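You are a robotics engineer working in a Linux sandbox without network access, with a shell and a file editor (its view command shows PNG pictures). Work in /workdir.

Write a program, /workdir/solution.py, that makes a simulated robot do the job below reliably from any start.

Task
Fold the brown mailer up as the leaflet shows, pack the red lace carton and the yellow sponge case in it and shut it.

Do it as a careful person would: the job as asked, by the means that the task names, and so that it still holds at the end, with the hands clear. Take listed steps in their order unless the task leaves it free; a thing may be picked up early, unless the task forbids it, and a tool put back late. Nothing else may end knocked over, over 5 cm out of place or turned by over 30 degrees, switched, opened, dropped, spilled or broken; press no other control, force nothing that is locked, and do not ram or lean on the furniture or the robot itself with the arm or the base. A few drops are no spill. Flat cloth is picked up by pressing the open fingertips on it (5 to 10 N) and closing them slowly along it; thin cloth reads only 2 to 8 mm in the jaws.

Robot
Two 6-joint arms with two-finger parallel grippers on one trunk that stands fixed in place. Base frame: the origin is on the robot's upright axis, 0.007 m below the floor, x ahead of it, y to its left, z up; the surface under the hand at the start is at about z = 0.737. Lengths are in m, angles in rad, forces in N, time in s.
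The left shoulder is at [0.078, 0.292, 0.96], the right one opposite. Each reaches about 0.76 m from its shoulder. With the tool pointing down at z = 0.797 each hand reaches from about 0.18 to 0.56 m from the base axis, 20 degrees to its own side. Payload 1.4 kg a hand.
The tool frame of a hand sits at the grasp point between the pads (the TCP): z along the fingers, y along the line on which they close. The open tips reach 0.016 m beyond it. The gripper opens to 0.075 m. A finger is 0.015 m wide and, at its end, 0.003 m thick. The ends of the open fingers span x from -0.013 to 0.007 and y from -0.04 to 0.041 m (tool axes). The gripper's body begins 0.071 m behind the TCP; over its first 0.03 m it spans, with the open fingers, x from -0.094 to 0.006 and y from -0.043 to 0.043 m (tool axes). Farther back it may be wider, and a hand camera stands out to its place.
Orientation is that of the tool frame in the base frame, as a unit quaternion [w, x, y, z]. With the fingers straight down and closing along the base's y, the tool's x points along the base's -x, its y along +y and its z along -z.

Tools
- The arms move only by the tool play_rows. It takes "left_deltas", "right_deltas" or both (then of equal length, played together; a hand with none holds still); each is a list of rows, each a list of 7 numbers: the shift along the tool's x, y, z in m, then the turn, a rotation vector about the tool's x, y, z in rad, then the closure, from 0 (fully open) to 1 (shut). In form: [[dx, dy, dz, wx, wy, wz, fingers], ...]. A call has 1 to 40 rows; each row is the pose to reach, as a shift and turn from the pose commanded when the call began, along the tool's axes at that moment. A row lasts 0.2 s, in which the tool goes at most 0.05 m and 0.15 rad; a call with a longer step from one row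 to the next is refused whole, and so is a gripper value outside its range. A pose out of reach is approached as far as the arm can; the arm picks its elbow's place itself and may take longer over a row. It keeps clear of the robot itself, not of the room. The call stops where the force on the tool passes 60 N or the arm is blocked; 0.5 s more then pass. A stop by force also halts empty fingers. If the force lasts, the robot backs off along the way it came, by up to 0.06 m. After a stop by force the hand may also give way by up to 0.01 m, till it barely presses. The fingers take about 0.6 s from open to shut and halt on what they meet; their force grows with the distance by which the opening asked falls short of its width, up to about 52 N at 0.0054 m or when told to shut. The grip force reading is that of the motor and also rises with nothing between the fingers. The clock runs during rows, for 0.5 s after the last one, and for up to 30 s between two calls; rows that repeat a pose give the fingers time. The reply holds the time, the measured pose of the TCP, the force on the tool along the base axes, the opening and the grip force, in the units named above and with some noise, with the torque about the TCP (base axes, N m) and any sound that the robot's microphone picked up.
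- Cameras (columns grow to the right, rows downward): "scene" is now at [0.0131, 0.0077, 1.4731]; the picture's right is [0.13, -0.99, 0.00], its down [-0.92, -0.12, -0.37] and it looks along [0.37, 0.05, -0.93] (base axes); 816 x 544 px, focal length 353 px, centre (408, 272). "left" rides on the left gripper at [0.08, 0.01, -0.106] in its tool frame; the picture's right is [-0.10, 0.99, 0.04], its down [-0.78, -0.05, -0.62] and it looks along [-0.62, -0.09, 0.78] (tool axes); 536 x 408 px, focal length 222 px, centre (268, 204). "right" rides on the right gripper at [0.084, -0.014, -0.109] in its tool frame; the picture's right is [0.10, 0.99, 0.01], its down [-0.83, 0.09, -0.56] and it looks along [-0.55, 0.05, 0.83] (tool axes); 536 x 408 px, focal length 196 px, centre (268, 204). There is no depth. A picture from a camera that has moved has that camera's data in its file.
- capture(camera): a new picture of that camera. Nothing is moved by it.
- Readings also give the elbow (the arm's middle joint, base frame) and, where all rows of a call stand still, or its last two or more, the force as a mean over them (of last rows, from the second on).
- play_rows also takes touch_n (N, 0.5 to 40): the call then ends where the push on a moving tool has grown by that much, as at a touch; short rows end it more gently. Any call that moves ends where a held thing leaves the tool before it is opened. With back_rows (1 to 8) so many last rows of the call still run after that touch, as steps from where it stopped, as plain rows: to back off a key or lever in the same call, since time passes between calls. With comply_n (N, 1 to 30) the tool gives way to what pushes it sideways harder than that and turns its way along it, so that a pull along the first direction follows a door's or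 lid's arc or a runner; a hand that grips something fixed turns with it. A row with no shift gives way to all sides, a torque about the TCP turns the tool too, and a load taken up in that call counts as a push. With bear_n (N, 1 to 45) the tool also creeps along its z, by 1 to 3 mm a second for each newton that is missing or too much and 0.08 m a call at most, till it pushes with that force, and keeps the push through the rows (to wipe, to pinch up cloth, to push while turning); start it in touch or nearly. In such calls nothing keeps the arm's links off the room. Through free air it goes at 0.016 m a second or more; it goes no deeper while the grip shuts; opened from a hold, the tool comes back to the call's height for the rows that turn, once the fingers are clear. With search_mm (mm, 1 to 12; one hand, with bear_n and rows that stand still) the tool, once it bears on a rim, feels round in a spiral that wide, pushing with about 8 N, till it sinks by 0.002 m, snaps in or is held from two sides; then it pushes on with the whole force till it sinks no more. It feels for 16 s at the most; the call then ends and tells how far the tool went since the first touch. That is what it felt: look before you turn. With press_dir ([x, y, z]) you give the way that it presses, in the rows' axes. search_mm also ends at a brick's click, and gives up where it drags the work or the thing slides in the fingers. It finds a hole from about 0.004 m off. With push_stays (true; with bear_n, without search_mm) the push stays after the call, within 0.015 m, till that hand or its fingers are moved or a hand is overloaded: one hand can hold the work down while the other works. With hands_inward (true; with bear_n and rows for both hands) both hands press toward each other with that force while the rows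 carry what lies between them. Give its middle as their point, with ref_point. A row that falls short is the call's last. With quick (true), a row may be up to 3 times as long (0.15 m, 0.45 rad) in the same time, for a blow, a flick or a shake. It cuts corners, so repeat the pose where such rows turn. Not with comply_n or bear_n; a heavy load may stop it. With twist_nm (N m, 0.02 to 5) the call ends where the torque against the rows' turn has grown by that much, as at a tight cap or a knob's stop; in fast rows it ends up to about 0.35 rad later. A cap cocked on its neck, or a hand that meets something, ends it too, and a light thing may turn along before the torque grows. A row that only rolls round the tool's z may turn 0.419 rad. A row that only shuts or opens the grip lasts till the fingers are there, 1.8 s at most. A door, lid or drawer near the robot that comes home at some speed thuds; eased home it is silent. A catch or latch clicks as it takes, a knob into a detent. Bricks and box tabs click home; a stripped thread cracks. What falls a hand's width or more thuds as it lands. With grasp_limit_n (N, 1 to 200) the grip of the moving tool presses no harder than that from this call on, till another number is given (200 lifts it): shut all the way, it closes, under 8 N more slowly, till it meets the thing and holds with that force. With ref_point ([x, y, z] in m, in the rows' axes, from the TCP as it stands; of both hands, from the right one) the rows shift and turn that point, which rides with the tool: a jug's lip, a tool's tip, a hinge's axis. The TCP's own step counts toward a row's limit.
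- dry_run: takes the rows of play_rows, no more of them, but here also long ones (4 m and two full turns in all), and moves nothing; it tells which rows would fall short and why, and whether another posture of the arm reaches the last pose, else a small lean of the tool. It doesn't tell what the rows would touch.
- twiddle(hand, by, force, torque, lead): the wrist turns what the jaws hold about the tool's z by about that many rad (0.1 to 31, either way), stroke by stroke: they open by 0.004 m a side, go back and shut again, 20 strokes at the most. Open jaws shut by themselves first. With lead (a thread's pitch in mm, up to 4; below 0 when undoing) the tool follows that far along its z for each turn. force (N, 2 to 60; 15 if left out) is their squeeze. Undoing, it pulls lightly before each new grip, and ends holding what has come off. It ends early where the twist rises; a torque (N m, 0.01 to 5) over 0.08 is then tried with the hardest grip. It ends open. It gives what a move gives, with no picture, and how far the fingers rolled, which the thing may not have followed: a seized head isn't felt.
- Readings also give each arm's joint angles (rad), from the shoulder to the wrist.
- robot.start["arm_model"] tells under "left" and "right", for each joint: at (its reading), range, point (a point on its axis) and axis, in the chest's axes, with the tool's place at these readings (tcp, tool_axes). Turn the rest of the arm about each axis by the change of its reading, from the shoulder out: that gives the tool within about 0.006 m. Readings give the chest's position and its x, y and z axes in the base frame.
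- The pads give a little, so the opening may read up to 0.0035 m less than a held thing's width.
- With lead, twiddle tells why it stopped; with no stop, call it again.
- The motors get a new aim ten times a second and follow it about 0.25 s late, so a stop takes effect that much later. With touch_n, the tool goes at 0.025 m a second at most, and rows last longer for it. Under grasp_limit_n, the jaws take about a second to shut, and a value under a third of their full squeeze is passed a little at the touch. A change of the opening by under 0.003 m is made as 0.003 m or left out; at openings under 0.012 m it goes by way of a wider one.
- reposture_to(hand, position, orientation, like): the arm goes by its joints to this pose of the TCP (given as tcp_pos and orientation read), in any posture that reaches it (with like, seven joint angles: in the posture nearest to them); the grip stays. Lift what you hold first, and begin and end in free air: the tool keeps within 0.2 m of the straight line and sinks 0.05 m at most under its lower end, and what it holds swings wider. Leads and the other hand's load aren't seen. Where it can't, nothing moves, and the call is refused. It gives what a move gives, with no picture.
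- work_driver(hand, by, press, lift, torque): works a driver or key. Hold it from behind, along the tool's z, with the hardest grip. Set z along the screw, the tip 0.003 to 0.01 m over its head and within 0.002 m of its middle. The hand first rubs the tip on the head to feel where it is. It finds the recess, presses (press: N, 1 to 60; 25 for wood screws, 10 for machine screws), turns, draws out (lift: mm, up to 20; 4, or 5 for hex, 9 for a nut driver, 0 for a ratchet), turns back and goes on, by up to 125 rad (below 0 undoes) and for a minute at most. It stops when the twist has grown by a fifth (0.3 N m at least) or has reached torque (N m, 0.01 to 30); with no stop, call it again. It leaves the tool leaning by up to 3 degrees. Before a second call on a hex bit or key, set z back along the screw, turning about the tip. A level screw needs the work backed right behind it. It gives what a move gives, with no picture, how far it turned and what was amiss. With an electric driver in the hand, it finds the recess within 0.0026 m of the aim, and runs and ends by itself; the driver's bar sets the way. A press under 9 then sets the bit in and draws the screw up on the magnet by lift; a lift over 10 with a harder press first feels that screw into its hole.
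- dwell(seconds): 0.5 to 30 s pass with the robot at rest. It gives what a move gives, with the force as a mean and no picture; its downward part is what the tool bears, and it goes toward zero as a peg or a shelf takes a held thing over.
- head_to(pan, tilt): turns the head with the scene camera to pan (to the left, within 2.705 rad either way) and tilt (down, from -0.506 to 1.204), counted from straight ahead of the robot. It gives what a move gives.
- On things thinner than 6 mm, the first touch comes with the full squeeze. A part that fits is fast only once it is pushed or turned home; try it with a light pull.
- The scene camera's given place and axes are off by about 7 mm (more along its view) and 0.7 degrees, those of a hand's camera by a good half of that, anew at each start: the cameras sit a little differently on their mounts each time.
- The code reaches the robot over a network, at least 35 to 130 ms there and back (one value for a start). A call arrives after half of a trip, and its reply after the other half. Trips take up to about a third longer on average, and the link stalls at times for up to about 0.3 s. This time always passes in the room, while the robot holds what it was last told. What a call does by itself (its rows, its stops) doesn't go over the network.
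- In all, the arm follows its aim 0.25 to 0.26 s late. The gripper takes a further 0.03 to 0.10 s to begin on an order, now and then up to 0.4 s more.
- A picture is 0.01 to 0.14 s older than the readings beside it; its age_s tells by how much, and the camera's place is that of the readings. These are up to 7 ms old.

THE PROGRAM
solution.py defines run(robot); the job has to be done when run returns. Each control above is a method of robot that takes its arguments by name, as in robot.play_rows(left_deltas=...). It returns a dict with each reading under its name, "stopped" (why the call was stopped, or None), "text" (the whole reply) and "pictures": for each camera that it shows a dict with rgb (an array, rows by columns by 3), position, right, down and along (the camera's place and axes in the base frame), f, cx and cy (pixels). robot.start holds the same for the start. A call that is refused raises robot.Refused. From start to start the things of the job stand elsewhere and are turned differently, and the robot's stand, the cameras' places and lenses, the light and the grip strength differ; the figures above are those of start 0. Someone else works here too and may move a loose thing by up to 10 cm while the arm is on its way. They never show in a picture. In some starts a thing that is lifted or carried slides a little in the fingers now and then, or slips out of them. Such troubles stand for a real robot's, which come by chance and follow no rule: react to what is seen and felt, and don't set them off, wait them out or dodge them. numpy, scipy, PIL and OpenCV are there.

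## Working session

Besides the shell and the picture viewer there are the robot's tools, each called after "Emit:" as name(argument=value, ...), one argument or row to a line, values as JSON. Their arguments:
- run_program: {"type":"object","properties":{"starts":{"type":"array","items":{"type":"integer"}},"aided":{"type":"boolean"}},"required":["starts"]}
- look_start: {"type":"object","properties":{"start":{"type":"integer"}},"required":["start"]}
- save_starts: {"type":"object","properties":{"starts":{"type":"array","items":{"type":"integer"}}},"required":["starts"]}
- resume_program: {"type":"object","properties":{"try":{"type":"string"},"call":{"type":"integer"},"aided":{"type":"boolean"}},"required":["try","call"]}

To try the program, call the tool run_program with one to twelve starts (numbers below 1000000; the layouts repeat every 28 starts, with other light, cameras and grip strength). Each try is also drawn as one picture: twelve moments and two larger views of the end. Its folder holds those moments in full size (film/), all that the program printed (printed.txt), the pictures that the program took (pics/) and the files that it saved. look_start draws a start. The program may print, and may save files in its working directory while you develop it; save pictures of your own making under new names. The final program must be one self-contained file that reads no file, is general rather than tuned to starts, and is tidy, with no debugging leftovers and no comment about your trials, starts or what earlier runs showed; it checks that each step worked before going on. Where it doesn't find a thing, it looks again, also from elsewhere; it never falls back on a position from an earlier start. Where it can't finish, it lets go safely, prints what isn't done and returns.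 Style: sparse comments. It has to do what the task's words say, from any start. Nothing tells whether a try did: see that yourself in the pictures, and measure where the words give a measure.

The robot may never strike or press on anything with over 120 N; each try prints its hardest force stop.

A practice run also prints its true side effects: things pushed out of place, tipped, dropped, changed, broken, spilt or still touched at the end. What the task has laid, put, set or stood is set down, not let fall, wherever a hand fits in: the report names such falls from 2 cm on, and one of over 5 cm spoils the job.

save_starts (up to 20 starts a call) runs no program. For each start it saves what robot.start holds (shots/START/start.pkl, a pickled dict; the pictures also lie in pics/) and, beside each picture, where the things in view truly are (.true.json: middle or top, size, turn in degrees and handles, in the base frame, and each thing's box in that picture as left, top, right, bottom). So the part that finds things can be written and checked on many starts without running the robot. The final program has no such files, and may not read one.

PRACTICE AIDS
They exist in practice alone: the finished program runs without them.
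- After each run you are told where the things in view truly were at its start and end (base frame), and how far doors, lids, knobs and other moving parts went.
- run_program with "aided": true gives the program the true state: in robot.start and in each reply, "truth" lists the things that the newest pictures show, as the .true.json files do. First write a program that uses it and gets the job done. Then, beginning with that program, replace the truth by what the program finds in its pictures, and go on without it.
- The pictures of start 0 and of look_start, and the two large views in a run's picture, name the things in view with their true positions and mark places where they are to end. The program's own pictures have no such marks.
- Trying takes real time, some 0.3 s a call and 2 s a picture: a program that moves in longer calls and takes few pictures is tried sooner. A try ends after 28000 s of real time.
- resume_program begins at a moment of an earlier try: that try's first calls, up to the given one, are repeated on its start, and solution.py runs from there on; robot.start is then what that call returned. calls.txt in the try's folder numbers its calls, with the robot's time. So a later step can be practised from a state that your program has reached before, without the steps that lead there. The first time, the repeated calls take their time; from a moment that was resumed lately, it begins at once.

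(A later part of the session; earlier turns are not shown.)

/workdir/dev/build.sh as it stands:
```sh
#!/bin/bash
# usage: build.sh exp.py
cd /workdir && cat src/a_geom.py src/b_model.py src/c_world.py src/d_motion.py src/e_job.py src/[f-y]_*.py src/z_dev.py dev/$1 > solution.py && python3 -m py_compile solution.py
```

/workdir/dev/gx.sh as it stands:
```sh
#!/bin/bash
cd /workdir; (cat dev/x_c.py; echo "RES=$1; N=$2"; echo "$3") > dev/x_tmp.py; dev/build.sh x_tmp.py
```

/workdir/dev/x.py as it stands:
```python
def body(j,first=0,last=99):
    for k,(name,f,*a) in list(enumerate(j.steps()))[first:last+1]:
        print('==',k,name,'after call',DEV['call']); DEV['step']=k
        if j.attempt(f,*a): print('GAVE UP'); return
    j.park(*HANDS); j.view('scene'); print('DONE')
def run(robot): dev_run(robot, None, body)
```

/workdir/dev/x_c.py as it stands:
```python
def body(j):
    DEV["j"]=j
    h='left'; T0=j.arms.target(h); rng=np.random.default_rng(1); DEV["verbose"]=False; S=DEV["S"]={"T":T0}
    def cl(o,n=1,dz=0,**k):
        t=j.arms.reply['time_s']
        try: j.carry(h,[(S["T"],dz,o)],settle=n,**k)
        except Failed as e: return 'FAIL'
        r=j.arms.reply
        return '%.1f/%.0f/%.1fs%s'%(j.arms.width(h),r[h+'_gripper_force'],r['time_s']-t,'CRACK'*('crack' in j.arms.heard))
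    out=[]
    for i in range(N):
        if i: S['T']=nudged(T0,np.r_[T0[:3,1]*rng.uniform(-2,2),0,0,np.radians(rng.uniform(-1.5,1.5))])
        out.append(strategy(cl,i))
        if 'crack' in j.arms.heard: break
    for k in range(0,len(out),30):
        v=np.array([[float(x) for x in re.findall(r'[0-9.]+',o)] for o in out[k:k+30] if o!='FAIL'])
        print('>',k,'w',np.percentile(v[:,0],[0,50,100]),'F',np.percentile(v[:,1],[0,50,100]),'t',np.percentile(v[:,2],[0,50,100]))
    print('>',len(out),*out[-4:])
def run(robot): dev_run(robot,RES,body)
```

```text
truly, at the start (base frame, m): brown mailer middle [0.315, -0.047, 0.725], turned -94.0 degrees; red lace carton middle [0.389, 0.291, 0.733], turned -83.0 degrees; brown mailer inside top [0.319, -0.047, 0.727], turned -94.0 degrees; yellow sponge case middle [0.299, -0.406, 0.733], turned 11.0 degrees; brown mailer left outer wall middle [0.326, 0.093, 0.725], turned to 0.0 degrees (shut 90.0, open 0.0); brown mailer left wall top middle [0.329, 0.128, 0.725], turned to 0.0 degrees (shut 90.0, open 0.0); brown mailer left inner wall middle [0.331, 0.162, 0.725], turned to 0.0 degrees (shut 90.0, open 0.0); brown mailer left front ear middle [0.229, 0.095, 0.725], turned to -0.0 degrees (shut 90.0, open 0.0); brown mailer left back ear middle [0.422, 0.081, 0.725], turned to 0.0 degrees (shut 90.0, open 0.0); brown mailer front wall middle [0.218, -0.039, 0.725], turned to 0.0 degrees (shut 90.0, open 0.0); brown mailer back wall middle [0.413, -0.054, 0.725], turned to -0.0 degrees (shut 90.0, open 0.0); brown mailer left lid wing middle [0.52, 0.059, 0.725], turned to 0.0 degrees (shut 90.0, open 0.0); brown mailer right outer wall middle [0.305, -0.186, 0.725], turned to 0.0 degrees (shut 90.0, open 0.0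); brown mailer right wall top middle [0.302, -0.221, 0.725], turned to 0.0 degrees (shut 90.0, open 0.0); brown mailer right front ear middle [0.209, -0.174, 0.725], turned to -0.0 degrees (shut 90.0, open 0.0); brown mailer right inner wall middle [0.3, -0.255, 0.725], turned to 0.0 degrees (shut 90.0, open 0.0)
truly, at the end (base frame, m): red lace carton middle [0.403, 0.009, 0.736], turned -1.0 degrees; yellow sponge case middle [0.408, -0.07, 0.736], turned -3.0 degrees; brown mailer right wall top middle [0.391, -0.136, 0.788], turned to 91.1 degrees (shut 90.0, open 0.0); brown mailer right outer wall middle [0.391, -0.139, 0.757], turned to 89.6 degrees (shut 90.0, open 0.0); brown mailer right inner wall middle [0.391, -0.132, 0.757], turned to 88.3 degrees (shut 90.0, open 0.0); brown mailer right lid wing middle [0.391, -0.127, 0.763], turned to 90.8 degrees (shut 90.0, open 0.0); brown mailer left wall top middle [0.394, 0.074, 0.788], turned to 91.7 degrees (shut 90.0, open 0.0); brown mailer left outer wall middle [0.394, 0.078, 0.757], turned to 89.6 degrees (shut 90.0, open 0.0); brown mailer left inner wall middle [0.394, 0.071, 0.757], turned to 87.6 degrees (shut 90.0, open 0.0); brown mailer left lid wing middle [0.394, 0.067, 0.763], turned to 89.1 degrees (shut 90.0, open 0.0); red t-shirt middle [0.642, -0.443, 0.756], its own corners (two of the hem, then the upper outer ends) [[0.563, -0.441, 0.725], [0.635, -0.439, 0.725], [0.682, -0.546, 0.725], [0.595, -0.362, 0.725]], the middle of its top edge [0.723, -0.474, 0.729], 20% lying open; brown mailer lid middle [0.393, -0.031, 0.786], turned to 90.9 degrees (shut 90.0, open 0.0); brown mailer front wall middle [0.326, -0.03, 0.757], turned to 89.2 degrees (shut 90.0, open 0.0); lace stud middle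 [0.663, 0.393, 0.741], turned -95.0 degrees; lace stud middle [0.647, 0.226, 0.741], turned -95.0 degrees; brown mailer back wall middle [0.458, -0.032, 0.757], turned to 91.2 degrees (shut 90.0, open 0.0)
truly, parts that move: brown mailer left outer wall turns from 90 (shut) to 0 (open) degrees: 0 at the start, -0.2 to 90.4 on the way, 89.6 at the end; brown mailer left wall top turns from 90 (shut) to 0 (open) degrees: 0 at the start, 0 to 99.1 on the way, 91.7 at the end; brown mailer left inner wall turns from 90 (shut) to 0 (open) degrees: 0 at the start, 0 to 110.4 on the way, 87.6 at the end; brown mailer left front ear turns from 90 (shut) to 0 (open) degrees: -0 at the start, -27.9 to 148.8 on the way, 89.6 at the end; brown mailer left back ear turns from 90 (shut) to 0 (open) degrees: 0 at the start, 0 to 148.3 on the way, 90 at the end; brown mailer front wall turns from 90 (shut) to 0 (open) degrees: 0 at the start, 0 to 146.8 on the way, 89.2 at the end; brown mailer back wall turns from 90 (shut) to 0 (open) degrees: -0 at the start, -0.4 to 91.2 on the way, 91.2 at the end; brown mailer left lid wing turns from 90 (shut) to 0 (open) degrees: 0 at the start, 0 to 152.5 on the way, 89.1 at the end

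start 289: the program ran to its end; ended at 624 s after 284 calls; force stops 0; side effects: none; picture: runs/125_start289/film.png
truly, at the start (base frame, m): brown mailer middle [0.374, -0.028, 0.739], turned -86.0 degrees; red lace carton middle [0.346, 0.283, 0.747], turned -129.0 degrees; brown mailer inside top [0.378, -0.028, 0.741], turned -86.0 degrees; yellow sponge case middle [0.363, -0.463, 0.747], turned 161.0 degrees; brown mailer left front ear middle [0.268, 0.1, 0.739], turned to -0.0 degrees (shut 90.0, open 0.0); brown mailer front wall middle [0.276, -0.035, 0.739], turned to 0.0 degrees (shut 90.0, open 0.0); brown mailer left outer wall middle [0.364, 0.112, 0.739], turned to 0.0 degrees (shut 90.0, open 0.0); brown mailer left wall top middle [0.362, 0.147, 0.739], turned to 0.0 degrees (shut 90.0, open 0.0); brown mailer left inner wall middle [0.359, 0.181, 0.739], turned to 0.0 degrees (shut 90.0, open 0.0); brown mailer left back ear middle [0.461, 0.113, 0.739], turned to 0.0 degrees (shut 90.0, open 0.0); brown mailer right front ear middle [0.287, -0.169, 0.739], turned to -0.0 degrees (shut 90.0, open 0.0); brown mailer back wall middle [0.472, -0.021, 0.739], turned to -0.0 degrees (shut 90.0, open 0.0); brown mailer right outer wall middle [0.384, -0.168, 0.739], turned to 0.0 degrees (shut 90.0, open 0.0); brown mailer right wall top middle [0.386, -0.202, 0.739], turned to 0.0 degrees (shut 90.0, open 0.0); brown mailer right back ear middle [0.48, -0.156, 0.739], turned to 0.0 degrees (shut 90.0, open 0.0); brown mailer left lid wing middle [0.561, 0.106, 0.739], turned to 0.0 degrees (shut 90.0, open 0.0)
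truly, at the end (base frame, m): red lace carton middle [0.413, 0.008, 0.75], turned 176.0 degrees; brown mailer right wall top middle [0.395, -0.137, 0.802], turned to 91.2 degrees (shut 90.0, open 0.0); brown mailer right outer wall middle [0.394, -0.14, 0.771], turned to 89.6 degrees (shut 90.0, open 0.0); brown mailer right inner wall middle [0.395, -0.133, 0.771], turned to 88.1 degrees (shut 90.0, open 0.0); brown mailer right lid wing middle [0.395, -0.129, 0.776], turned to 89.1 degrees (shut 90.0, open 0.0); lace stud middle [0.609, 0.383, 0.755], turned -88.0 degrees; lace stud middle [0.61, 0.341, 0.755], turned -88.0 degrees; brown mailer left wall top middle [0.408, 0.073, 0.802], turned to 91.5 degrees (shut 90.0, open 0.0); lace stud middle [0.611, 0.299, 0.755], turned -88.0 degrees; brown mailer left outer wall middle [0.408, 0.077, 0.771], turned to 89.6 degrees (shut 90.0, open 0.0); brown mailer left inner wall middle [0.408, 0.07, 0.771], turned to 87.8 degrees (shut 90.0, open 0.0); lace stud middle [0.612, 0.258, 0.755], turned -88.0 degrees; brown mailer lid middle [0.401, -0.032, 0.8], turned to 90.8 degrees (shut 90.0, open 0.0); brown mailer front wall middle [0.334, -0.027, 0.771], turned to 89.2 degrees (shut 90.0, open 0.0); lace holder middle [0.642, 0.3, 0.745], turned -88.0 degrees; lace stud middle [0.614, 0.216, 0.755], turned -88.0 degrees
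truly, parts that move: brown mailer left front ear turns from 90 (shut) to 0 (open) degrees: -0 at the start, -41.5 to 149 on the way, 89.6 at the end; brown mailer front wall turns from 90 (shut) to 0 (open) degrees: 0 at the start, 0 to 150.1 on the way, 89.2 at the end; brown mailer left outer wall turns from 90 (shut) to 0 (open) degrees: 0 at the start, -0.3 to 90.4 on the way, 89.6 at the end; brown mailer left wall top turns from 90 (shut) to 0 (open) degrees: 0 at the start, 0 to 99 on the way, 91.5 at the end; brown mailer left inner wall turns from 90 (shut) to 0 (open) degrees: 0 at the start, 0 to 110.8 on the way, 87.8 at the end; brown mailer left back ear turns from 90 (shut) to 0 (open) degrees: 0 at the start, 0 to 147.7 on the way, 89.6 at the end; brown mailer right front ear turns from 90 (shut) to 0 (open) degrees: -0 at the start, -41.5 to 147.7 on the way, 89.6 at the end; brown mailer back wall turns from 90 (shut) to 0 (open) degrees: -0 at the start, -0.2 to 91.2 on the way, 91.2 at the end

start 290: the program ran to its end; ended at 633 s after 294 calls; force stops 0; side effects: none; picture: runs/125_start290/film.png
truly, at the start (base frame, m): brown mailer middle [0.38, -0.124, 0.722], turned -82.0 degrees; red lace carton middle [0.434, 0.281, 0.729], turned 109.0 degrees; brown mailer inside top [0.384, -0.123, 0.723], turned -82.0 degrees; yellow sponge case middle [0.319, -0.49, 0.729], turned -118.0 degrees; brown mailer right front ear middle [0.302, -0.271, 0.722], turned to -0.0 degrees (shut 90.0, open 0.0); brown mailer right outer wall middle [0.399, -0.263, 0.722], turned to 0.0 degrees (shut 90.0, open 0.0); brown mailer right wall top middle [0.404, -0.297, 0.722], turned to 0.0 degrees (shut 90.0, open 0.0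); brown mailer front wall middle [0.283, -0.137, 0.722], turned to 0.0 degrees (shut 90.0, open 0.0); brown mailer right inner wall middle [0.408, -0.331, 0.722], turned to 0.0 degrees (shut 90.0, open 0.0); brown mailer right back ear middle [0.494, -0.245, 0.722], turned to 0.0 degrees (shut 90.0, open 0.0); brown mailer back wall middle [0.477, -0.111, 0.722], turned to -0.0 degrees (shut 90.0, open 0.0); brown mailer left front ear middle [0.266, -0.003, 0.722], turned to -0.0 degrees (shut 90.0, open 0.0); brown mailer left outer wall middle [0.361, 0.015, 0.722], turned to 0.0 degrees (shut 90.0, open 0.0); brown mailer right lid wing middle [0.591, -0.217, 0.722], turned to 0.0 degrees (shut 90.0, open 0.0); brown mailer left wall top middle [0.357, 0.049, 0.722], turned to 0.0 degrees (shut 90.0, open 0.0); brown mailer lid middle [0.573, -0.098, 0.722], turned to 0.0 degrees (shut 90.0, open 0.0)
truly, at the end (base frame, m): brown mailer middle [0.386, -0.047, 0.722], turned -96.0 degrees; red lace carton middle [0.399, -0.009, 0.732], turned 174.0 degrees; brown mailer inside top [0.39, -0.047, 0.723], turned -96.0 degrees; brown mailer right wall top middle [0.375, -0.151, 0.785], turned to 90.5 degrees (shut 90.0, open 0.0); brown mailer right outer wall middle [0.374, -0.154, 0.754], turned to 89.6 degrees (shut 90.0, open 0.0); brown mailer right inner wall middle [0.375, -0.147, 0.754], turned to 88.9 degrees (shut 90.0, open 0.0); brown mailer right lid wing middle [0.375, -0.143, 0.759], turned to 89.1 degrees (shut 90.0, open 0.0); brown mailer left wall top middle [0.396, 0.058, 0.785], turned to 91.4 degrees (shut 90.0, open 0.0); brown mailer left outer wall middle [0.397, 0.061, 0.754], turned to 89.6 degrees (shut 90.0, open 0.0); brown mailer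 lid middle [0.386, -0.047, 0.783], turned to 90.9 degrees (shut 90.0, open 0.0); brown mailer left inner wall middle [0.396, 0.054, 0.754], turned to 88.0 degrees (shut 90.0, open 0.0); brown mailer left lid wing middle [0.395, 0.05, 0.759], turned to 89.8 degrees (shut 90.0, open 0.0); brown mailer front wall middle [0.319, -0.04, 0.753], turned to 89.2 degrees (shut 90.0, open 0.0); brown mailer tuck flap middle [0.322, -0.04, 0.752], turned to 88.7 degrees (shut 90.0, open 0.0); brown mailer back wall middle [0.451, -0.053, 0.754], turned to 91.2 degrees (shut 90.0, open 0.0)
truly, parts that move: brown mailer right front ear turns from 90 (shut) to 0 (open) degrees: -0 at the start, -27.9 to 148.2 on the way, 89.6 at the end; brown mailer right outer wall turns from 90 (shut) to 0 (open) degrees: 0 at the start, -0.4 to 90.4 on the way, 89.6 at the end; brown mailer right wall top turns from 90 (shut) to 0 (open) degrees: 0 at the start, 0 to 99 on the way, 90.5 at the end; brown mailer front wall turns from 90 (shut) to 0 (open) degrees: 0 at the start, 0 to 147 on the way, 89.2 at the end; brown mailer right inner wall turns from 90 (shut) to 0 (open) degrees: 0 at the start, 0 to 110.4 on the way, 88.9 at the end; brown mailer right back ear turns from 90 (shut) to 0 (open) degrees: 0 at the start, 0 to 147.7 on the way, 89.6 at the end; brown mailer back wall turns from 90 (shut) to 0 (open) degrees: -0 at the start, -0 to 91.2 on the way, 91.2 at the end; brown mailer left front ear turns from 90 (shut) to 0 (open) degrees: -0 at the start, -27.9 to 148 on the way, 89.6 at the end

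start 291: the program ran to its end; ended at 605 s after 269 calls; force stops 0; side effects: none; picture: runs/125_start291/film.png
truly, at the start (base frame, m): brown mailer middle [0.399, -0.06, 0.73], turned -83.0 degrees; red lace carton middle [0.331, 0.341, 0.738], turned -103.0 degrees; brown mailer inside top [0.403, -0.06, 0.732], turned -83.0 degrees; yellow sponge case middle [0.519, -0.398, 0.738], turned 25.0 degrees; brown mailer left front ear middle [0.287, 0.063, 0.73], turned to -0.0 degrees (shut 90.0, open 0.0); brown mailer left outer wall middle [0.383, 0.079, 0.73], turned to 0.0 degrees (shut 90.0, open 0.0); brown mailer left wall top middle [0.379, 0.114, 0.73], turned to 0.0 degrees (shut 90.0, open 0.0); brown mailer front wall middle [0.302, -0.072, 0.73], turned to 0.0 degrees (shut 90.0, open 0.0); brown mailer left inner wall middle [0.375, 0.148, 0.73], turned to 0.0 degrees (shut 90.0, open 0.0); brown mailer left back ear middle [0.48, 0.085, 0.73], turned to 0.0 degrees (shut 90.0, open 0.0); brown mailer back wall middle [0.497, -0.049, 0.73], turned to -0.0 degrees (shut 90.0, open 0.0); brown mailer right front ear middle [0.319, -0.205, 0.73], turned to -0.0 degrees (shut 90.0, open 0.0); brown mailer right inner wall middle [0.424, -0.268, 0.73], turned to 0.0 degrees (shut 90.0, open 0.0); brown mailer right outer wall middle [0.416, -0.199, 0.73], turned to 0.0 degrees (shut 90.0, open 0.0); brown mailer left lid wing middle [0.58, 0.083, 0.73], turned to 0.0 degrees (shut 90.0, open 0.0); brown mailer right wall top middle [0.42, -0.234, 0.73], turned to 0.0 degrees (shut 90.0, open 0.0)
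truly, at the end (base frame, m): red lace carton middle [0.408, 0.04, 0.741], turned 177.0 degrees; brown mailer right wall top middle [0.391, -0.104, 0.793], turned to 90.8 degrees (shut 90.0, open 0.0); brown mailer left wall top middle [0.402, 0.106, 0.793], turned to 90.6 degrees (shut 90.0, open 0.0); brown mailer right outer wall middle [0.391, -0.108, 0.762], turned to 89.6 degrees (shut 90.0, open 0.0); brown mailer left outer wall middle [0.403, 0.109, 0.762], turned to 89.6 degrees (shut 90.0, open 0.0); brown mailer right inner wall middle [0.391, -0.1, 0.762], turned to 88.6 degrees (shut 90.0, open 0.0); brown mailer right lid wing middle [0.391, -0.096, 0.767], turned to 89.1 degrees (shut 90.0, open 0.0); brown mailer left inner wall middle [0.402, 0.102, 0.762], turned to 88.7 degrees (shut 90.0, open 0.0); lace stud middle [0.641, 0.443, 0.745], turned -84.0 degrees; lace stud middle [0.645, 0.401, 0.745], turned -84.0 degrees; lace stud middle [0.649, 0.36, 0.745], turned -84.0 degrees; lace stud middle [0.653, 0.318, 0.745], turned -84.0 degrees; orange elastic lace middle [0.671, 0.446, 0.745]; orange elastic lace middle [0.676, 0.405, 0.745]; lace stud middle [0.658, 0.276, 0.745], turned -84.0 degrees; orange elastic lace middle [0.68, 0.363, 0.745]
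truly, parts that move: brown mailer left front ear turns from 90 (shut) to 0 (open) degrees: -0 at the start, -37.4 to 148.5 on the way, 89.6 at the end; brown mailer left outer wall turns from 90 (shut) to 0 (open) degrees: 0 at the start, -0.2 to 90.4 on the way, 89.6 at the end; brown mailer left wall top turns from 90 (shut) to 0 (open) degrees: 0 at the start, 0 to 98.7 on the way, 90.6 at the end; brown mailer front wall turns from 90 (shut) to 0 (open) degrees: 0 at the start, 0 to 149.1 on the way, 89.2 at the end; brown mailer left inner wall turns from 90 (shut) to 0 (open) degrees: 0 at the start, 0 to 110.4 on the way, 88.7 at the end; brown mailer left back ear turns from 90 (shut) to 0 (open) degrees: 0 at the start, 0 to 149.8 on the way, 89.6 at the end; brown mailer back wall turns from 90 (shut) to 0 (open) degrees: -0 at the start, -0.2 to 91.2 on the way, 91.1 at the end; brown mailer right front ear turns from 90 (shut) to 0 (open) degrees: -0 at the start, -37.4 to 147.8 on the way, 89.6 at the end
```

```bash
cd /workdir && sed -n 1,3p runs/125_start285/calls.txt | cut -c1-200; grep -n "touch_n" runs/125_start285/calls.txt | cut -c1-160 | head -8; grep -c crack runs/125_start285/calls.txt; sed -n 1,58p src/z_dev.py | grep -n "def \|class " 
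```

```text
1 2.2 s play_rows
2 2.4 s capture
3 5.7 s play_rows
0
7:def print(*a, **k):
10:class Counted:
11:    def __init__(s, r): s.r = r; s.start = r.start; s.Refused = r.Refused
12:    def __getattr__(s, n):
13:        def f(**k):
17:def dev_played(arms, rows):
36:def dev_names(truth):
38:def dev_draw(world, view, im=None, k=1):
47:def dev_seen(world, view, uv, agree):
53:def dev_short(f):
55:def dev_truth(r):
```

```bash
cd /workdir && dev/build.sh x.py && sed -n 17,35p src/z_dev.py && cat dev/grips2.py
```

```text
def dev_played(arms, rows):
    r = arms.reply
    DEV['log'].append(('play', DEV['call'], {k: v for k, v in r.items() if k != 'pictures'}, dict(arms.command), dict(arms.opening), arms.world.x.copy(), arms.world.P.copy()))
    extra = [l for l in r['text'].split('\n') if not l.startswith(('left_', 'right_', 'left joints', 'right joints', 'chest', 'head', 'time_s', 'stops so far'))]
    B = inv(arms.world.box)
    s = '#%d t%.0f' % (DEV['call'], r['time_s'])
    for h in HANDS:
        p = (B @ arms.tip(h))[:3, 3]; e = p - (B @ arms.target(h))[:3, 3]
        if h in rows or np.linalg.norm(e - DEV.get('e' + h, e)) > 1.5:
            DEV['e' + h] = e
            s += ' | %s %s e%s F%s w%.0f' % (h[0].upper() if h in rows else h[0], p.round(0).astype(int).tolist(), e.round(0).astype(int).tolist(), (B[:3, :3] @ r[h + '_contact_force']).round(0).astype(int).tolist(), arms.width(h))
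    f = dev_names(r.get('truth', [])); was = DEV.setdefault('f', {})
    ch = {k: f[k] for k in CREASES if k in f and abs(f[k] - was.get(k, 0)) > 0.9}; was.update(ch)
    for t in r.get('truth', []):
        if t['name'] == 'brown mailer':
            m = (t['centre'], t['yaw'], t['tilt'])
            if m != DEV.get('m'): s += ' BOX%s %s %s' % m
            DEV['m'] = m
    if DEV['verbose'] or extra: print(s.replace(', ', ','), dev_short(ch), *extra)
import sys,glob,re,pickle
sys.path.insert(0,'/workdir')
import numpy as np
from solution import *
import builtins; print=builtins.print
rows=[]
for d in sorted(sum([glob.glob('/workdir/runs/'+a) for a in sys.argv[1:]],[])):
    try: t=open(d+'/log.txt').read(); log=pickle.load(open(d+'/log.pkl','rb'))
    except: continue
    m=re.search(r'pack the carton after call (\d+)',t); n=re.search(r'pack the case after call (\d+)',t)
    if not m: continue
    P=[e for e in log if e[0]=='play' and int(m[1])<e[1]<=(int(n[1]) if n else 9999)]
    for a,e in zip(P,P[1:]):
        for h in HANDS:
            o=e[4][h]
            if 45<o<47 and a[4][h]==56:
                r=e[2]; c=[[x for x in q[2].get('truth',[]) if 'carton' in x['name']] for q in (a,e)]
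                w=World(log[0][3]); w.x=e[5]; T=w.true_tcp(h,tcp_reading(a[2],h))@TIP
                s=''
                if c[0] and c[1]:
                    off=apply(inv(T),1000*np.array(c[0][0]['centre'])); yaw=(np.degrees(np.arctan2(T[1,1],T[0,1]))-c[0][0]['yaw'])%180-90
                    s='off %s yaw %.0f moved %.0f %.0f'%(off.round(0).tolist(),yaw,1000*np.linalg.norm(np.subtract(c[0][0]['centre'],c[1][0]['centre'])),c[1][0]['yaw']-c[0][0]['yaw'])
                rows.append((r[h+'_gripper_force'],'%s %.1f/%.1f/%.1fN dt %.1f %s %s'%(d.split('/')[-1],o,1000*r[h+'_width'],r[h+'_gripper_force'],r['time_s']-a[2]['time_s'],s,'CRACK'*('crack' in r['text']))))
for r in sorted(rows): print(r[1])
```

Emit:
run_program(
  starts=[285],
  aided=true,
)

```text
start 285: the program ran to its end; ended at 641 s after 283 calls; force stops 0; side effects: none; picture: runs/126_start285/film.png
truly, at the start (base frame, m): brown mailer middle [0.338, -0.094, 0.727], turned -143.0 degrees; red lace carton middle [0.392, 0.267, 0.734], turned 66.0 degrees; brown mailer inside top [0.34, -0.097, 0.728], turned -143.0 degrees; yellow sponge case middle [0.331, -0.421, 0.734], turned 40.0 degrees; brown mailer left front ear middle [0.387, 0.065, 0.727], turned to -0.0 degrees (shut 90.0, open 0.0); brown mailer front wall middle [0.279, -0.016, 0.727], turned to 0.0 degrees (shut 90.0, open 0.0); brown mailer left outer wall middle [0.449, -0.009, 0.727], turned to 0.0 degrees (shut 90.0, open 0.0); brown mailer left wall top middle [0.477, 0.012, 0.727], turned to 0.0 degrees (shut 90.0, open 0.0); brown mailer right back ear middle [0.288, -0.252, 0.727], turned to 0.0 degrees (shut 90.0, open 0.0); brown mailer left inner wall middle [0.504, 0.032, 0.727],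 turned to 0.0 degrees (shut 90.0, open 0.0); brown mailer right lid wing middle [0.36, -0.323, 0.727], turned to 0.0 degrees (shut 90.0, open 0.0); brown mailer right outer wall middle [0.226, -0.178, 0.727], turned to 0.0 degrees (shut 90.0, open 0.0); brown mailer right wall top middle [0.198, -0.199, 0.727], turned to 0.0 degrees (shut 90.0, open 0.0); brown mailer right front ear middle [0.172, -0.098, 0.727], turned to -0.0 degrees (shut 90.0, open 0.0); brown mailer back wall middle [0.397, -0.172, 0.727], turned to -0.0 degrees (shut 90.0, open 0.0); brown mailer right inner wall middle [0.171, -0.22, 0.727], turned to 0.0 degrees (shut 90.0, open 0.0)
truly, at the end (base frame, m): red lace carton middle [0.409, -0.021, 0.737], turned 0.0 degrees; brown mailer right wall top middle [0.399, -0.166, 0.79], turned to 90.9 degrees (shut 90.0, open 0.0); brown mailer right outer wall middle [0.399, -0.17, 0.759], turned to 89.6 degrees (shut 90.0, open 0.0); brown mailer right lid wing middle [0.398, -0.159, 0.764], turned to 89.1 degrees (shut 90.0, open 0.0); brown mailer right inner wall middle [0.399, -0.163, 0.759], turned to 88.4 degrees (shut 90.0, open 0.0); brown mailer lid middle [0.399, -0.061, 0.788], turned to 90.8 degrees (shut 90.0, open 0.0); brown mailer front wall middle [0.332, -0.061, 0.758], turned to 89.2 degrees (shut 90.0, open 0.0); brown mailer left wall top middle [0.399, 0.044, 0.79], turned to 93.0 degrees (shut 90.0, open 0.0); red t-shirt middle [0.629, -0.494, 0.757], its own corners (two of the hem, then the upper outer ends) [[0.55, -0.491, 0.727], [0.623, -0.489, 0.727], [0.669, -0.596, 0.727], [0.582, -0.412, 0.727]], the middle of its top edge [0.711, -0.524, 0.73], 20% lying open; brown mailer left outer wall middle [0.399, 0.047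, 0.759], turned to 89.6 degrees (shut 90.0, open 0.0); lace stud middle [0.646, 0.343, 0.742], turned -95.0 degrees; brown mailer left inner wall middle [0.399, 0.04, 0.759], turned to 86.3 degrees (shut 90.0, open 0.0); lace stud middle [0.642, 0.301, 0.742], turned -95.0 degrees; lace stud middle [0.638, 0.259, 0.742], turned -95.0 degrees; lace stud middle [0.634, 0.217, 0.742], turned -95.0 degrees; orange elastic lace middle [0.676, 0.34, 0.742]
truly, parts that move: brown mailer left front ear turns from 90 (shut) to 0 (open) degrees: -0 at the start, -27.9 to 148.9 on the way, 89.6 at the end; brown mailer front wall turns from 90 (shut) to 0 (open) degrees: 0 at the start, 0 to 146.6 on the way, 89.2 at the end; brown mailer left outer wall turns from 90 (shut) to 0 (open) degrees: 0 at the start, -0.1 to 90.4 on the way, 89.6 at the end; brown mailer left wall top turns from 90 (shut) to 0 (open) degrees: 0 at the start, 0 to 99 on the way, 93 at the end; brown mailer right back ear turns from 90 (shut) to 0 (open) degrees: 0 at the start, 0 to 150.6 on the way, 89.6 at the end; brown mailer left inner wall turns from 90 (shut) to 0 (open) degrees: 0 at the start, 0 to 110.9 on the way, 86.3 at the end; brown mailer right lid wing turns from 90 (shut) to 0 (open) degrees: 0 at the start, 0 to 148.6 on the way, 89.1 at the end; brown mailer right outer wall turns from 90 (shut) to 0 (open) degrees: 0 at the start, 0 to 90.4 on the way, 89.6 at the end
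```

```bash
cd /workdir && ls runs | tail -3 && python3 dev/grips2.py '126_*' '105_*' '10[0-4]_*' | cut -c1-120; grep -n "pack the carton" -A22 runs/126_start285/log.txt | grep "#" | cut -c1-110 | sed -n 3,12p
```

```text
125_start290
125_start291
126_start285
105_start152 45.1/44.9/0.0N dt 1.2 off [-6.0, 7.0, 1.0] yaw -0 moved 0 0 
105_start152 45.1/45.1/0.0N dt 1.3 off [-6.0, 7.0, 1.0] yaw 2 moved 0 0 
105_start152 45.5/45.9/0.0N dt 1.9 off [-6.0, 8.0, 1.0] yaw -0 moved 0 0 CRACK
105_start152 45.5/46.1/0.1N dt 1.3 off [-7.0, 6.0, 2.0] yaw 2 moved 0 0 
105_start156 45.5/46.0/0.3N dt 5.8 off [6.0, -2.0, -9.0] yaw 1 moved 0 1 
105_start149 45.5/46.0/0.7N dt 5.8 off [0.0, 5.0, -2.0] yaw 1 moved 0 0 
105_start157 45.5/46.0/1.4N dt 5.8 off [-10.0, 1.0, 4.0] yaw 1 moved 1 0 
105_start156 45.1/45.5/2.6N dt 1.0 off [6.0, -2.0, -9.0] yaw 0 moved 0 0 
105_start149 45.1/45.8/4.3N dt 1.2 off [0.0, 4.0, -3.0] yaw 0 moved 0 0 
105_start157 45.1/45.8/4.6N dt 1.2 off [-10.0, 1.0, 4.0] yaw 1 moved 0 0 
105_start148 45.5/44.9/9.1N dt 1.4 off [2.0, -7.0, -0.0] yaw 0 moved 0 0 
105_start154 45.5/44.8/10.2N dt 1.4 off [-1.0, 0.0, -3.0] yaw -1 moved 1 0 
126_start285 45.5/44.8/10.7N dt 1.0 off [10.0, 6.0, -6.0] yaw 1 moved 1 0 
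105_start151 45.5/45.3/11.0N dt 1.2 off [1.0, 1.0, -3.0] yaw 1 moved 1 0 
105_start153 45.5/45.1/11.0N dt 1.4 off [-9.0, -6.0, 2.0] yaw 0 moved 0 0 
105_start150 45.5/45.1/13.4N dt 1.4 off [-4.0, -1.0, 6.0] yaw 1 moved 1 0 
105_start155 45.5/44.6/44.7N dt 1.5 off [-3.0, 8.0, -0.0] yaw 1 moved 2 0 
229-#181 t424 | L [-332,-3,88] e[0,-2,0] F[-1,-2,0] w75 
231-#183 t426 | L [-337,-1,30] e[0,-3,0] F[0,-4,2] w75 
232-#184 t428 | L [-336,0,9] e[0,-2,1] F[0,1,0] w75 
233-#185 t429 | L [-336,0,8] e[0,-2,0] F[0,0,2] w56 
234-#186 t430 | L [-336,0,8] e[0,-2,0] F[0,0,0] w45 
235-#187 t431 | L [-336,-1,22] e[0,-3,-1] F[1,1,-2] w45 
237-#188 t434 | L [-191,-12,24] e[-1,-2,-1] F[-1,0,4] w45 
238-#189 t435 | L [-162,-12,83] e[-2,-2,-2] F[-1,0,-4] w45 
239-#190 t437 | L [-40,-2,85] e[0,-2,0] F[-7,-5,1] w45 
240-#191 t438 | L [-40,4,56] e[0,-1,1] F[0,0,2] w45 
```

```bash
cd /workdir && awk '$1>=176 && $1<=215' runs/125_start285/calls.txt | awk '{printf "%s:%s%s ", $1,$2,($4=="capture"?"c":"")}'; echo; awk '$1>=176 && $1<=200' runs/126_start285/calls.txt | awk '{printf "%s:%s%s ", $1,$2,($4=="capture"?"c":"")}'
```

```text
176:414.9c 177:417.2 178:420.1 179:420.2c 180:421.5 181:423.7 182:425.0 183:427.0 184:428.2 185:429.5 186:430.7 187:432.0 188:433.2 189:434.5 190:435.7 191:437.0 192:438.2 193:439.5 194:440.7 195:442.0 196:443.2 197:444.5 198:446.4 199:451.0 200:453.1 201:453.2c 202:453.4c 203:455.7 204:458.8 205:458.9c 206:460.2 207:462.5 208:463.7 209:465.0 210:466.2 211:467.5 212:468.7 213:469.8 214:471.0 215:472.1 
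176:416.5 177:418.6 178:418.8c 179:419.0c 180:421.3 181:424.2 182:424.4c 183:425.7 184:427.9 185:429.2 186:430.2 187:431.1 188:433.8 189:435.1 190:436.8 191:437.8 192:438.9 193:439.7 194:440.6 195:442.0 196:443.7 197:447.8 198:449.8 199:450.0c 200:450.2c 
```

```bash
cd /workdir && dev/gx.sh "('105_start155',181)" 1 "def strategy(cl,i):
    j=DEV['j']; S=DEV['S']; T0=S['T']; h='left'
    def rd(t):
        r=j.arms.reply; s='%.1f/%.0f'%(j.arms.width(h)-40,r[h+'_gripper_force'])+'C'*('crack' in j.arms.heard)+'L'*j.arms.slipped+'w'*(r['time_s']-t>3.2); j.arms.heard=''; j.arms.slipped=False; return s
    def trial(name,f,n=10,a=56):
        out=[]
        for r in range(n):
            cl(a); j.arms.slipped=False; t=j.arms.reply['time_s']; f(); out.append(rd(t))
        print('>',name,*out)
    for o in (45.5,45.9,45.7,45.3,45.1,44.9,44.6,44.3): trial(o,lambda:cl(o,1))
    trial('n0',lambda:cl(45.5,0))
    trial('moving',lambda:cl(45.5,0,1.5))
    trial('ramp',lambda:j.carry(h,[(T0,0,o) for o in (52.5,49,45.5)],settle=1))
    trial('fine',lambda:j.carry(h,[(T0,k%2*1.2,o) for k,o in enumerate(np.linspace(55.5,45.5,21))],settle=0))
    trial('from70',lambda:cl(45.5,1),a=70)
    trial('45.5',lambda:cl(45.5,1))
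    return cl(60)"
```

```text
(no output)
```

Emit:
resume_program(
  try="105_start155",
  call=181,
  aided=true,
)

```text
start 155: the program ran to its end; ended at 784 s after 289 calls; force stops 0; side effects: lace carton is still touched; picture: runs/127_start155/film.png
truly, at the start (base frame, m): brown mailer middle [0.36, -0.061, 0.74], turned -104.0 degrees; red lace carton middle [0.372, 0.286, 0.747], turned 100.0 degrees; brown mailer inside top [0.364, -0.062, 0.741], turned -104.0 degrees; yellow sponge case middle [0.391, -0.431, 0.747], turned -21.0 degrees; brown mailer left front ear middle [0.298, 0.093, 0.74], turned to -0.0 degrees (shut 90.0, open 0.0); brown mailer front wall middle [0.265, -0.038, 0.74], turned to 0.0 degrees (shut 90.0, open 0.0); brown mailer left outer wall middle [0.393, 0.075, 0.74], turned to 0.0 degrees (shut 90.0, open 0.0); brown mailer left wall top middle [0.401, 0.109, 0.74], turned to 0.0 degrees (shut 90.0, open 0.0); brown mailer left inner wall middle [0.409, 0.143, 0.74], turned to 0.0 degrees (shut 90.0, open 0.0); brown mailer left back ear middle [0.486, 0.048, 0.74], turned to 0.0 degrees (shut 90.0, open 0.0); brown mailer right front ear middle [0.234, -0.169, 0.74], turned to -0.0 degrees (shut 90.0, open 0.0); brown mailer back wall middle [0.455, -0.084, 0.74], turned to -0.0 degrees (shut 90.0, open 0.0); brown mailer right outer wall middle [0.327, -0.197, 0.74], turned to 0.0 degrees (shut 90.0, open 0.0); brown mailer right inner wall middle [0.311, -0.264, 0.74], turned to 0.0 degrees (shut 90.0, open 0.0); brown mailer right wall top middle [0.319, -0.231, 0.74], turned to 0.0 degrees (shut 90.0, open 0.0); brown mailer left lid wing middle [0.579, 0.01, 0.74], turned to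 0.0 degrees (shut 90.0, open 0.0)
truly, at the end (base frame, m): brown mailer middle [0.392, -0.03, 0.74], turned -92.0 degrees; red lace carton middle [0.378, 0.292, 0.747], turned 94.0 degrees; brown mailer inside top [0.396, -0.03, 0.741], turned -92.0 degrees; yellow sponge case middle [0.391, -0.431, 0.747], turned -21.0 degrees; brown mailer left outer wall middle [0.396, 0.079, 0.772], turned to 89.6 degrees (shut 90.0, open 0.0); brown mailer left inner wall middle [0.396, 0.071, 0.772], turned to 88.2 degrees (shut 90.0, open 0.0); brown mailer left wall top middle [0.396, 0.075, 0.803], turned to 91.1 degrees (shut 90.0, open 0.0); brown mailer left lid wing middle [0.465, 0.088, 0.87], turned to 0.5 degrees (shut 90.0, open 0.0); lace stud middle [0.631, 0.24, 0.755], turned -85.0 degrees; lace holder middle [0.654, 0.327, 0.745], turned -85.0 degrees; orange elastic lace middle [0.662, 0.243, 0.755]; brown mailer right wall top middle [0.389, -0.135, 0.803], turned to 91.4 degrees (shut 90.0, open 0.0); brown mailer front wall middle [0.325, -0.028, 0.771], turned to 89.0 degrees (shut 90.0, open 0.0); brown mailer right lid wing middle [0.458, -0.153, 0.87], turned to 0.0 degrees (shut 90.0, open 0.0); brown mailer right outer wall middle [0.389, -0.138, 0.772], turned to 89.6 degrees (shut 90.0, open 0.0); brown mailer back wall middle [0.459, -0.032, 0.772], turned to 89.0 degrees (shut 90.0, open 0.0)
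truly, parts that move: brown mailer left front ear turns from 90 (shut) to 0 (open) degrees: -0 at the start, -0 to -0 on the way, -0 at the end; brown mailer front wall turns from 90 (shut) to 0 (open) degrees: 0 at the start, 0 to 89 on the way, 89 at the end; brown mailer left outer wall turns from 90 (shut) to 0 (open) degrees: 0 at the start, 0 to 89.6 on the way, 89.6 at the end; brown mailer left wall top turns from 90 (shut) to 0 (open) degrees: 0 at the start, 0 to 91.1 on the way, 91.1 at the end; brown mailer left inner wall turns from 90 (shut) to 0 (open) degrees: 0 at the start, 0 to 88.2 on the way, 88.2 at the end; brown mailer left back ear turns from 90 (shut) to 0 (open) degrees: 0 at the start, 0 to 0 on the way, 0 at the end; brown mailer right front ear turns from 90 (shut) to 0 (open) degrees: -0 at the start, -0 to -0 on the way, -0 at the end; brown mailer back wall turns from 90 (shut) to 0 (open) degrees: -0 at the start, -0 to 89 on the way, 89 at the end
```

```bash
cd /workdir && grep "^>" runs/127_start155/log.txt
```

```text
> 45.5 4.6/44 5.1/45L 6.1/4 6.1/5 6.1/5 6.1/5 6.1/5 5.0/47L 5.1/46L 6.6/7
> 45.9 6.7/6 6.7/6 6.7/4 6.7/5 6.7/5 6.7/5 6.7/6 6.7/5 6.7/5 6.6/5
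> 45.7 6.6/5 6.6/5 6.6/5 6.6/5 6.6/4 6.2/3 6.2/5 5.9/4 4.8/45L 5.4/12
> 45.3 4.8/46L 5.9/5 5.9/5 5.9/5 5.9/5 5.9/5 5.9/6 5.9/6 5.9/5 5.8/5
> 45.1 5.8/5 5.8/6 5.8/5 5.8/5 5.8/5 5.8/6 5.8/5 5.8/5 5.8/5 5.8/5
> 44.9 5.8/4 5.8/5 5.8/5 5.8/6 5.8/6 5.8/5 5.8/5 5.8/5 5.8/6 5.8/5
> 44.6 5.8/7 5.8/6 5.8/7 5.8/6 5.8/7 5.8/7 5.8/6 5.8/6 5.8/7 5.8/6
> 44.3 5.4/10 5.3/13 5.4/11 5.4/10 5.3/13 5.4/10 5.4/11 5.1/19 5.6/7 5.4/10
> n0 5.9/2 5.4/11 5.9/3 5.4/12 5.9/3 5.4/12 5.9/3 5.4/12 5.9/2 5.4/12
> moving 5.9/2 5.4/12 5.9/3 5.4/11 5.9/2 5.4/11 6.1/3 5.0/45 4.6/45L 5.0/46L
> ramp 5.1/46L 6.6/8 6.7/8 6.2/9 6.9/8 6.4/9 6.7/7 6.6/12 6.4/5 6.7/7
> fine 6.6/10w 6.9/11w 7.0/9w 6.9/10w 6.7/9w 6.9/10w 6.9/7w 6.9/9w 6.7/13w 6.9/12w
> from70 6.7/13 6.7/12 6.7/12 6.9/12 6.9/12 6.9/12 6.9/12 7.0/12 6.9/11 6.9/12
> 45.5 6.9/12 6.9/13 7.0/13 7.0/13 7.0/13 7.0/14 7.2/10 7.0/14 7.0/13 7.0/14
> 0 w [60.2 60.2 60.2] F [0. 0. 0.] t [1.2 1.2 1.2]
> 1 60.2/0/1.2s
```

```bash
cd /workdir && dev/gx.sh "('078_start20',179)" 90 "def strategy(cl,i):
    cl(56)
    return cl(44.0,1)"
```

```text
(no output)
```

Emit:
resume_program(
  try="078_start20",
  call=179,
  aided=true,
)

```text
start 20: the program ran to its end; ended at 398 s after 3 calls; force stops 0; side effects: lace carton broken; picture: runs/128_start20/film.png
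truly, at the start (base frame, m): brown mailer middle [0.396, -0.014, 0.724], turned -110.0 degrees; red lace carton middle [0.453, 0.365, 0.731], turned -95.0 degrees; brown mailer inside top [0.399, -0.015, 0.725], turned -110.0 degrees; yellow sponge case middle [0.417, -0.395, 0.731], turned 54.0 degrees; brown mailer right wall top middle [0.336, -0.178, 0.724], turned to 0.0 degrees (shut 90.0, open 0.0); brown mailer right inner wall middle [0.324, -0.21, 0.724], turned to 0.0 degrees (shut 90.0, open 0.0); brown mailer right outer wall middle [0.348, -0.145, 0.724], turned to 0.0 degrees (shut 90.0, open 0.0); brown mailer right back ear middle [0.44, -0.174, 0.724], turned to 0.0 degrees (shut 90.0, open 0.0); brown mailer left front ear middle [0.351, 0.146, 0.724], turned to -0.0 degrees (shut 90.0, open 0.0); brown mailer right front ear middle [0.259, -0.107, 0.724], turned to -0.0 degrees (shut 90.0, open 0.0); brown mailer front wall middle [0.304, 0.02, 0.724], turned to 0.0 degrees (shut 90.0, open 0.0); brown mailer left outer wall middle [0.444, 0.118, 0.724], turned to 0.0 degrees (shut 90.0, open 0.0); brown mailer left wall top middle [0.456, 0.15, 0.724], turned to 0.0 degrees (shut 90.0, open 0.0); brown mailer left inner wall middle [0.468, 0.183, 0.724], turned to 0.0 degrees (shut 90.0, open 0.0); brown mailer right lid wing middle [0.538, -0.194, 0.724], turned to 0.0 degrees (shut 90.0, open 0.0); brown mailer back wall middle [0.488, -0.048, 0.724], turned to -0.0 degrees (shut 90.0, open 0.0)
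truly, at the end (base frame, m): brown mailer middle [0.38, 0.002, 0.724], turned -88.0 degrees; red lace carton middle [0.451, 0.365, 0.731], turned -96.0 degrees; brown mailer inside top [0.384, 0.002, 0.725], turned -88.0 degrees; yellow sponge case middle [0.417, -0.395, 0.731], turned 54.0 degrees; brown mailer left lid wing middle [0.444, 0.126, 0.853], turned to 0.1 degrees (shut 90.0, open 0.0); brown mailer left outer wall middle [0.376, 0.111, 0.755], turned to 89.6 degrees (shut 90.0, open 0.0); brown mailer left wall top middle [0.376, 0.107, 0.787], turned to 91.1 degrees (shut 90.0, open 0.0); brown mailer left inner wall middle [0.376, 0.104, 0.755], turned to 88.2 degrees (shut 90.0, open 0.0); lace stud middle [0.756, 0.388, 0.739], turned -96.0 degrees; lace holder middle [0.778, 0.301, 0.729], turned -96.0 degrees; brown mailer right wall top middle [0.385, -0.103, 0.787], turned to 91.3 degrees (shut 90.0, open 0.0); brown mailer right lid wing middle [0.454, -0.115, 0.853], turned to 0.0 degrees (shut 90.0, open 0.0); brown mailer back wall middle [0.447, 0.005, 0.755], turned to 89.0 degrees (shut 90.0, open 0.0); brown mailer right outer wall middle [0.385, -0.106, 0.755], turned to 89.6 degrees (shut 90.0, open 0.0); brown mailer right inner wall middle [0.385, -0.099, 0.755], turned to 88.0 degrees (shut 90.0, open 0.0); brown mailer lid middle [0.449, 0.005, 0.852], turned to 0.1 degrees (shut 90.0, open 0.0)
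truly, parts that move: brown mailer right wall top turns from 90 (shut) to 0 (open) degrees: 0 at the start, 0 to 91.3 on the way, 91.3 at the end; brown mailer right inner wall turns from 90 (shut) to 0 (open) degrees: 0 at the start, 0 to 88 on the way, 88 at the end; brown mailer right outer wall turns from 90 (shut) to 0 (open) degrees: 0 at the start, 0 to 89.6 on the way, 89.6 at the end; brown mailer right back ear turns from 90 (shut) to 0 (open) degrees: 0 at the start, 0 to 0 on the way, 0 at the end; brown mailer left front ear turns from 90 (shut) to 0 (open) degrees: -0 at the start, -0 to -0 on the way, -0 at the end; brown mailer right front ear turns from 90 (shut) to 0 (open) degrees: -0 at the start, -0 to -0 on the way, -0 at the end; brown mailer front wall turns from 90 (shut) to 0 (open) degrees: 0 at the start, 0 to 0 on the way, 0 at the end; brown mailer left outer wall turns from 90 (shut) to 0 (open) degrees: 0 at the start, 0 to 89.6 on the way, 89.6 at the end
```

```bash
cd /workdir && grep "^>" runs/128_start20/log.txt; sed -i "s/RES=('078_start20',179)/RES=('126_start285',184)/" dev/x_tmp.py; dev/build.sh x_tmp.py
```

```text
> 0 w [44.1 44.1 44.1] F [0. 0. 0.] t [2.3 2.3 2.3]
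> 1 44.1/0/2.3sCRACK
```

Emit:
resume_program(
  try="126_start285",
  call=184,
  aided=true,
)

```text
start 285: the program ran to its end; ended at 432 s after 3 calls; force stops 0; side effects: lace carton broken; picture: runs/129_start285/film.png
truly, at the start (base frame, m): brown mailer middle [0.338, -0.094, 0.727], turned -143.0 degrees; red lace carton middle [0.392, 0.267, 0.734], turned 66.0 degrees; brown mailer inside top [0.34, -0.097, 0.728], turned -143.0 degrees; yellow sponge case middle [0.331, -0.421, 0.734], turned 40.0 degrees; brown mailer left front ear middle [0.387, 0.065, 0.727], turned to -0.0 degrees (shut 90.0, open 0.0); brown mailer front wall middle [0.279, -0.016, 0.727], turned to 0.0 degrees (shut 90.0, open 0.0); brown mailer left outer wall middle [0.449, -0.009, 0.727], turned to 0.0 degrees (shut 90.0, open 0.0); brown mailer left wall top middle [0.477, 0.012, 0.727], turned to 0.0 degrees (shut 90.0, open 0.0); brown mailer right back ear middle [0.288, -0.252, 0.727], turned to 0.0 degrees (shut 90.0, open 0.0); brown mailer left inner wall middle [0.504, 0.032, 0.727], turned to 0.0 degrees (shut 90.0, open 0.0); brown mailer right lid wing middle [0.36, -0.323, 0.727], turned to 0.0 degrees (shut 90.0, open 0.0); brown mailer right outer wall middle [0.226, -0.178, 0.727], turned to 0.0 degrees (shut 90.0, open 0.0); brown mailer right wall top middle [0.198, -0.199, 0.727], turned to 0.0 degrees (shut 90.0, open 0.0); brown mailer right front ear middle [0.172, -0.098, 0.727], turned to -0.0 degrees (shut 90.0, open 0.0); brown mailer back wall middle [0.397, -0.172, 0.727], turned to -0.0 degrees (shut 90.0, open 0.0); brown mailer right inner wall middle [0.171, -0.22, 0.727], turned to 0.0 degrees (shut 90.0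, open 0.0)
truly, at the end (base frame, m): brown mailer middle [0.379, -0.065, 0.727], turned -92.0 degrees; red lace carton middle [0.392, 0.267, 0.734], turned 67.0 degrees; brown mailer inside top [0.383, -0.065, 0.728], turned -92.0 degrees; yellow sponge case middle [0.331, -0.421, 0.734], turned 40.0 degrees; brown mailer left outer wall middle [0.382, 0.043, 0.759], turned to 89.6 degrees (shut 90.0, open 0.0); brown mailer left back ear middle [0.419, 0.039, 0.758], turned to 89.6 degrees (shut 90.0, open 0.0); brown mailer left front ear middle [0.345, 0.041, 0.758], turned to 89.6 degrees (shut 90.0, open 0.0); brown mailer left inner wall middle [0.382, 0.036, 0.759], turned to 88.2 degrees (shut 90.0, open 0.0); brown mailer left wall top middle [0.382, 0.04, 0.79], turned to 91.1 degrees (shut 90.0, open 0.0); brown mailer left lid wing middle [0.451, 0.053, 0.857], turned to 0.4 degrees (shut 90.0, open 0.0); lace stud middle [0.638, 0.259, 0.742], turned -95.0 degrees; lace stud middle [0.642, 0.301, 0.742], turned -95.0 degrees; lace stud middle [0.646, 0.343, 0.742], turned -95.0 degrees; lace holder middle [0.669, 0.256, 0.732], turned -95.0 degrees; brown mailer right wall top middle [0.376, -0.17, 0.79], turned to 91.0 degrees (shut 90.0, open 0.0); brown mailer right front ear middle [0.339, -0.169, 0.758], turned to 89.6 degrees (shut 90.0, open 0.0)
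truly, parts that move: brown mailer left front ear turns from 90 (shut) to 0 (open) degrees: -0 at the start, -27.9 to 148.9 on the way, 89.6 at the end; brown mailer front wall turns from 90 (shut) to 0 (open) degrees: 0 at the start, 0 to 146.6 on the way, 89.1 at the end; brown mailer left outer wall turns from 90 (shut) to 0 (open) degrees: 0 at the start, -0.1 to 90.4 on the way, 89.6 at the end; brown mailer left wall top turns from 90 (shut) to 0 (open) degrees: 0 at the start, 0 to 99 on the way, 91.1 at the end; brown mailer right back ear turns from 90 (shut) to 0 (open) degrees: 0 at the start, 0 to 150.6 on the way, 89.6 at the end; brown mailer left inner wall turns from 90 (shut) to 0 (open) degrees: 0 at the start, 0 to 110.9 on the way, 88.2 at the end; brown mailer right lid wing turns from 90 (shut) to 0 (open) degrees: 0 at the start, 0 to 0 on the way, 0 at the end; brown mailer right outer wall turns from 90 (shut) to 0 (open) degrees: 0 at the start, 0 to 90.4 on the way, 89.6 at the end
```

```bash
cd /workdir && grep "^>" runs/129_start285/log.txt
```

```text
> 0 w [43.7 43.7 43.7] F [0. 0. 0.] t [2.4 2.4 2.4]
> 1 43.7/0/2.4sCRACK
```

```bash
cd /workdir; for f in $(grep -l "heard.*crack" runs/0*/log.txt); do d=$(dirname $f); echo "$d $(grep -m1 'heard.*crack' $f | cut -c1-80) :: $(grep -o 'grasp_limit_n=[a-zA-Z0-9_.]*' $d/solution.py | sort -u | tr '\n' ' ')"; done | head -20
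```

```text
runs/049_start13 #203 t440 | L [-29,-5,14] e[1,3,3] F[-2,-4,1] w58 BOX[0.413,0.008,0.737] -94.0 3 :: grasp_limit_n=12 grasp_limit_n=200 
runs/065_start0 #166 t364 | L [-420,-84,9] e[1,0,1] F[1,0,0] w38  heard: crack :: grasp_limit_n=200 grasp_limit_n=9 grasp_limit_n=squeeze 
runs/066_start0 #180 t387 | L [-248,-2,9] e[0,-2,1] F[0,0,0] w42  heard: crack :: grasp_limit_n=200 grasp_limit_n=4 grasp_limit_n=squeeze 
runs/067_start0 #176 t387 | L [-419,-83,4] e[1,0,1] F[0,-1,-1] w42  heard: crack :: grasp_limit_n=200 grasp_limit_n=4 grasp_limit_n=lim grasp_limit_n=squeeze 
runs/072_start10 #191 t406 | L [-343,32,5] e[0,-3,-3] F[0,-1,0] w40  heard: crack :: grasp_limit_n=1.5 grasp_limit_n=200 grasp_limit_n=squeeze 
runs/078_start20 #180 t396 | L [-365,87,8] e[-2,0,0] F[-1,-1,0] w44  heard: crack stopped in row  :: grasp_limit_n=12 grasp_limit_n=200 
runs/078_start25 #173 t378 | L [-370,-23,8] e[0,0,0] F[0,-2,1] w44  heard: crack stopped in row 5 :: grasp_limit_n=12 grasp_limit_n=200 
runs/078_start26 #183 t412 | L [-358,-45,8] e[1,0,0] F[0,1,-1] w45  heard: crack stopped in row 5 :: grasp_limit_n=12 grasp_limit_n=200 
runs/079_start20 #191 t409 | L [-364,88,9] e[0,1,1] F[0,0,3] w44  heard: crack stopped in row 3 ( :: grasp_limit_n=12 grasp_limit_n=200 
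runs/080_start20 #254 t514 | L [-365,87,8] e[-1,0,0] F[1,3,-1] w46  heard: crack :: grasp_limit_n=12 grasp_limit_n=200 grasp_limit_n=n 
```

```bash
cd /workdir && dev/gx.sh "('126_start285',184)" 60 "def strategy(cl,i):
    cl(56,grasp_limit_n=2)
    return cl(0,3)"
```

```text
(no output)
```

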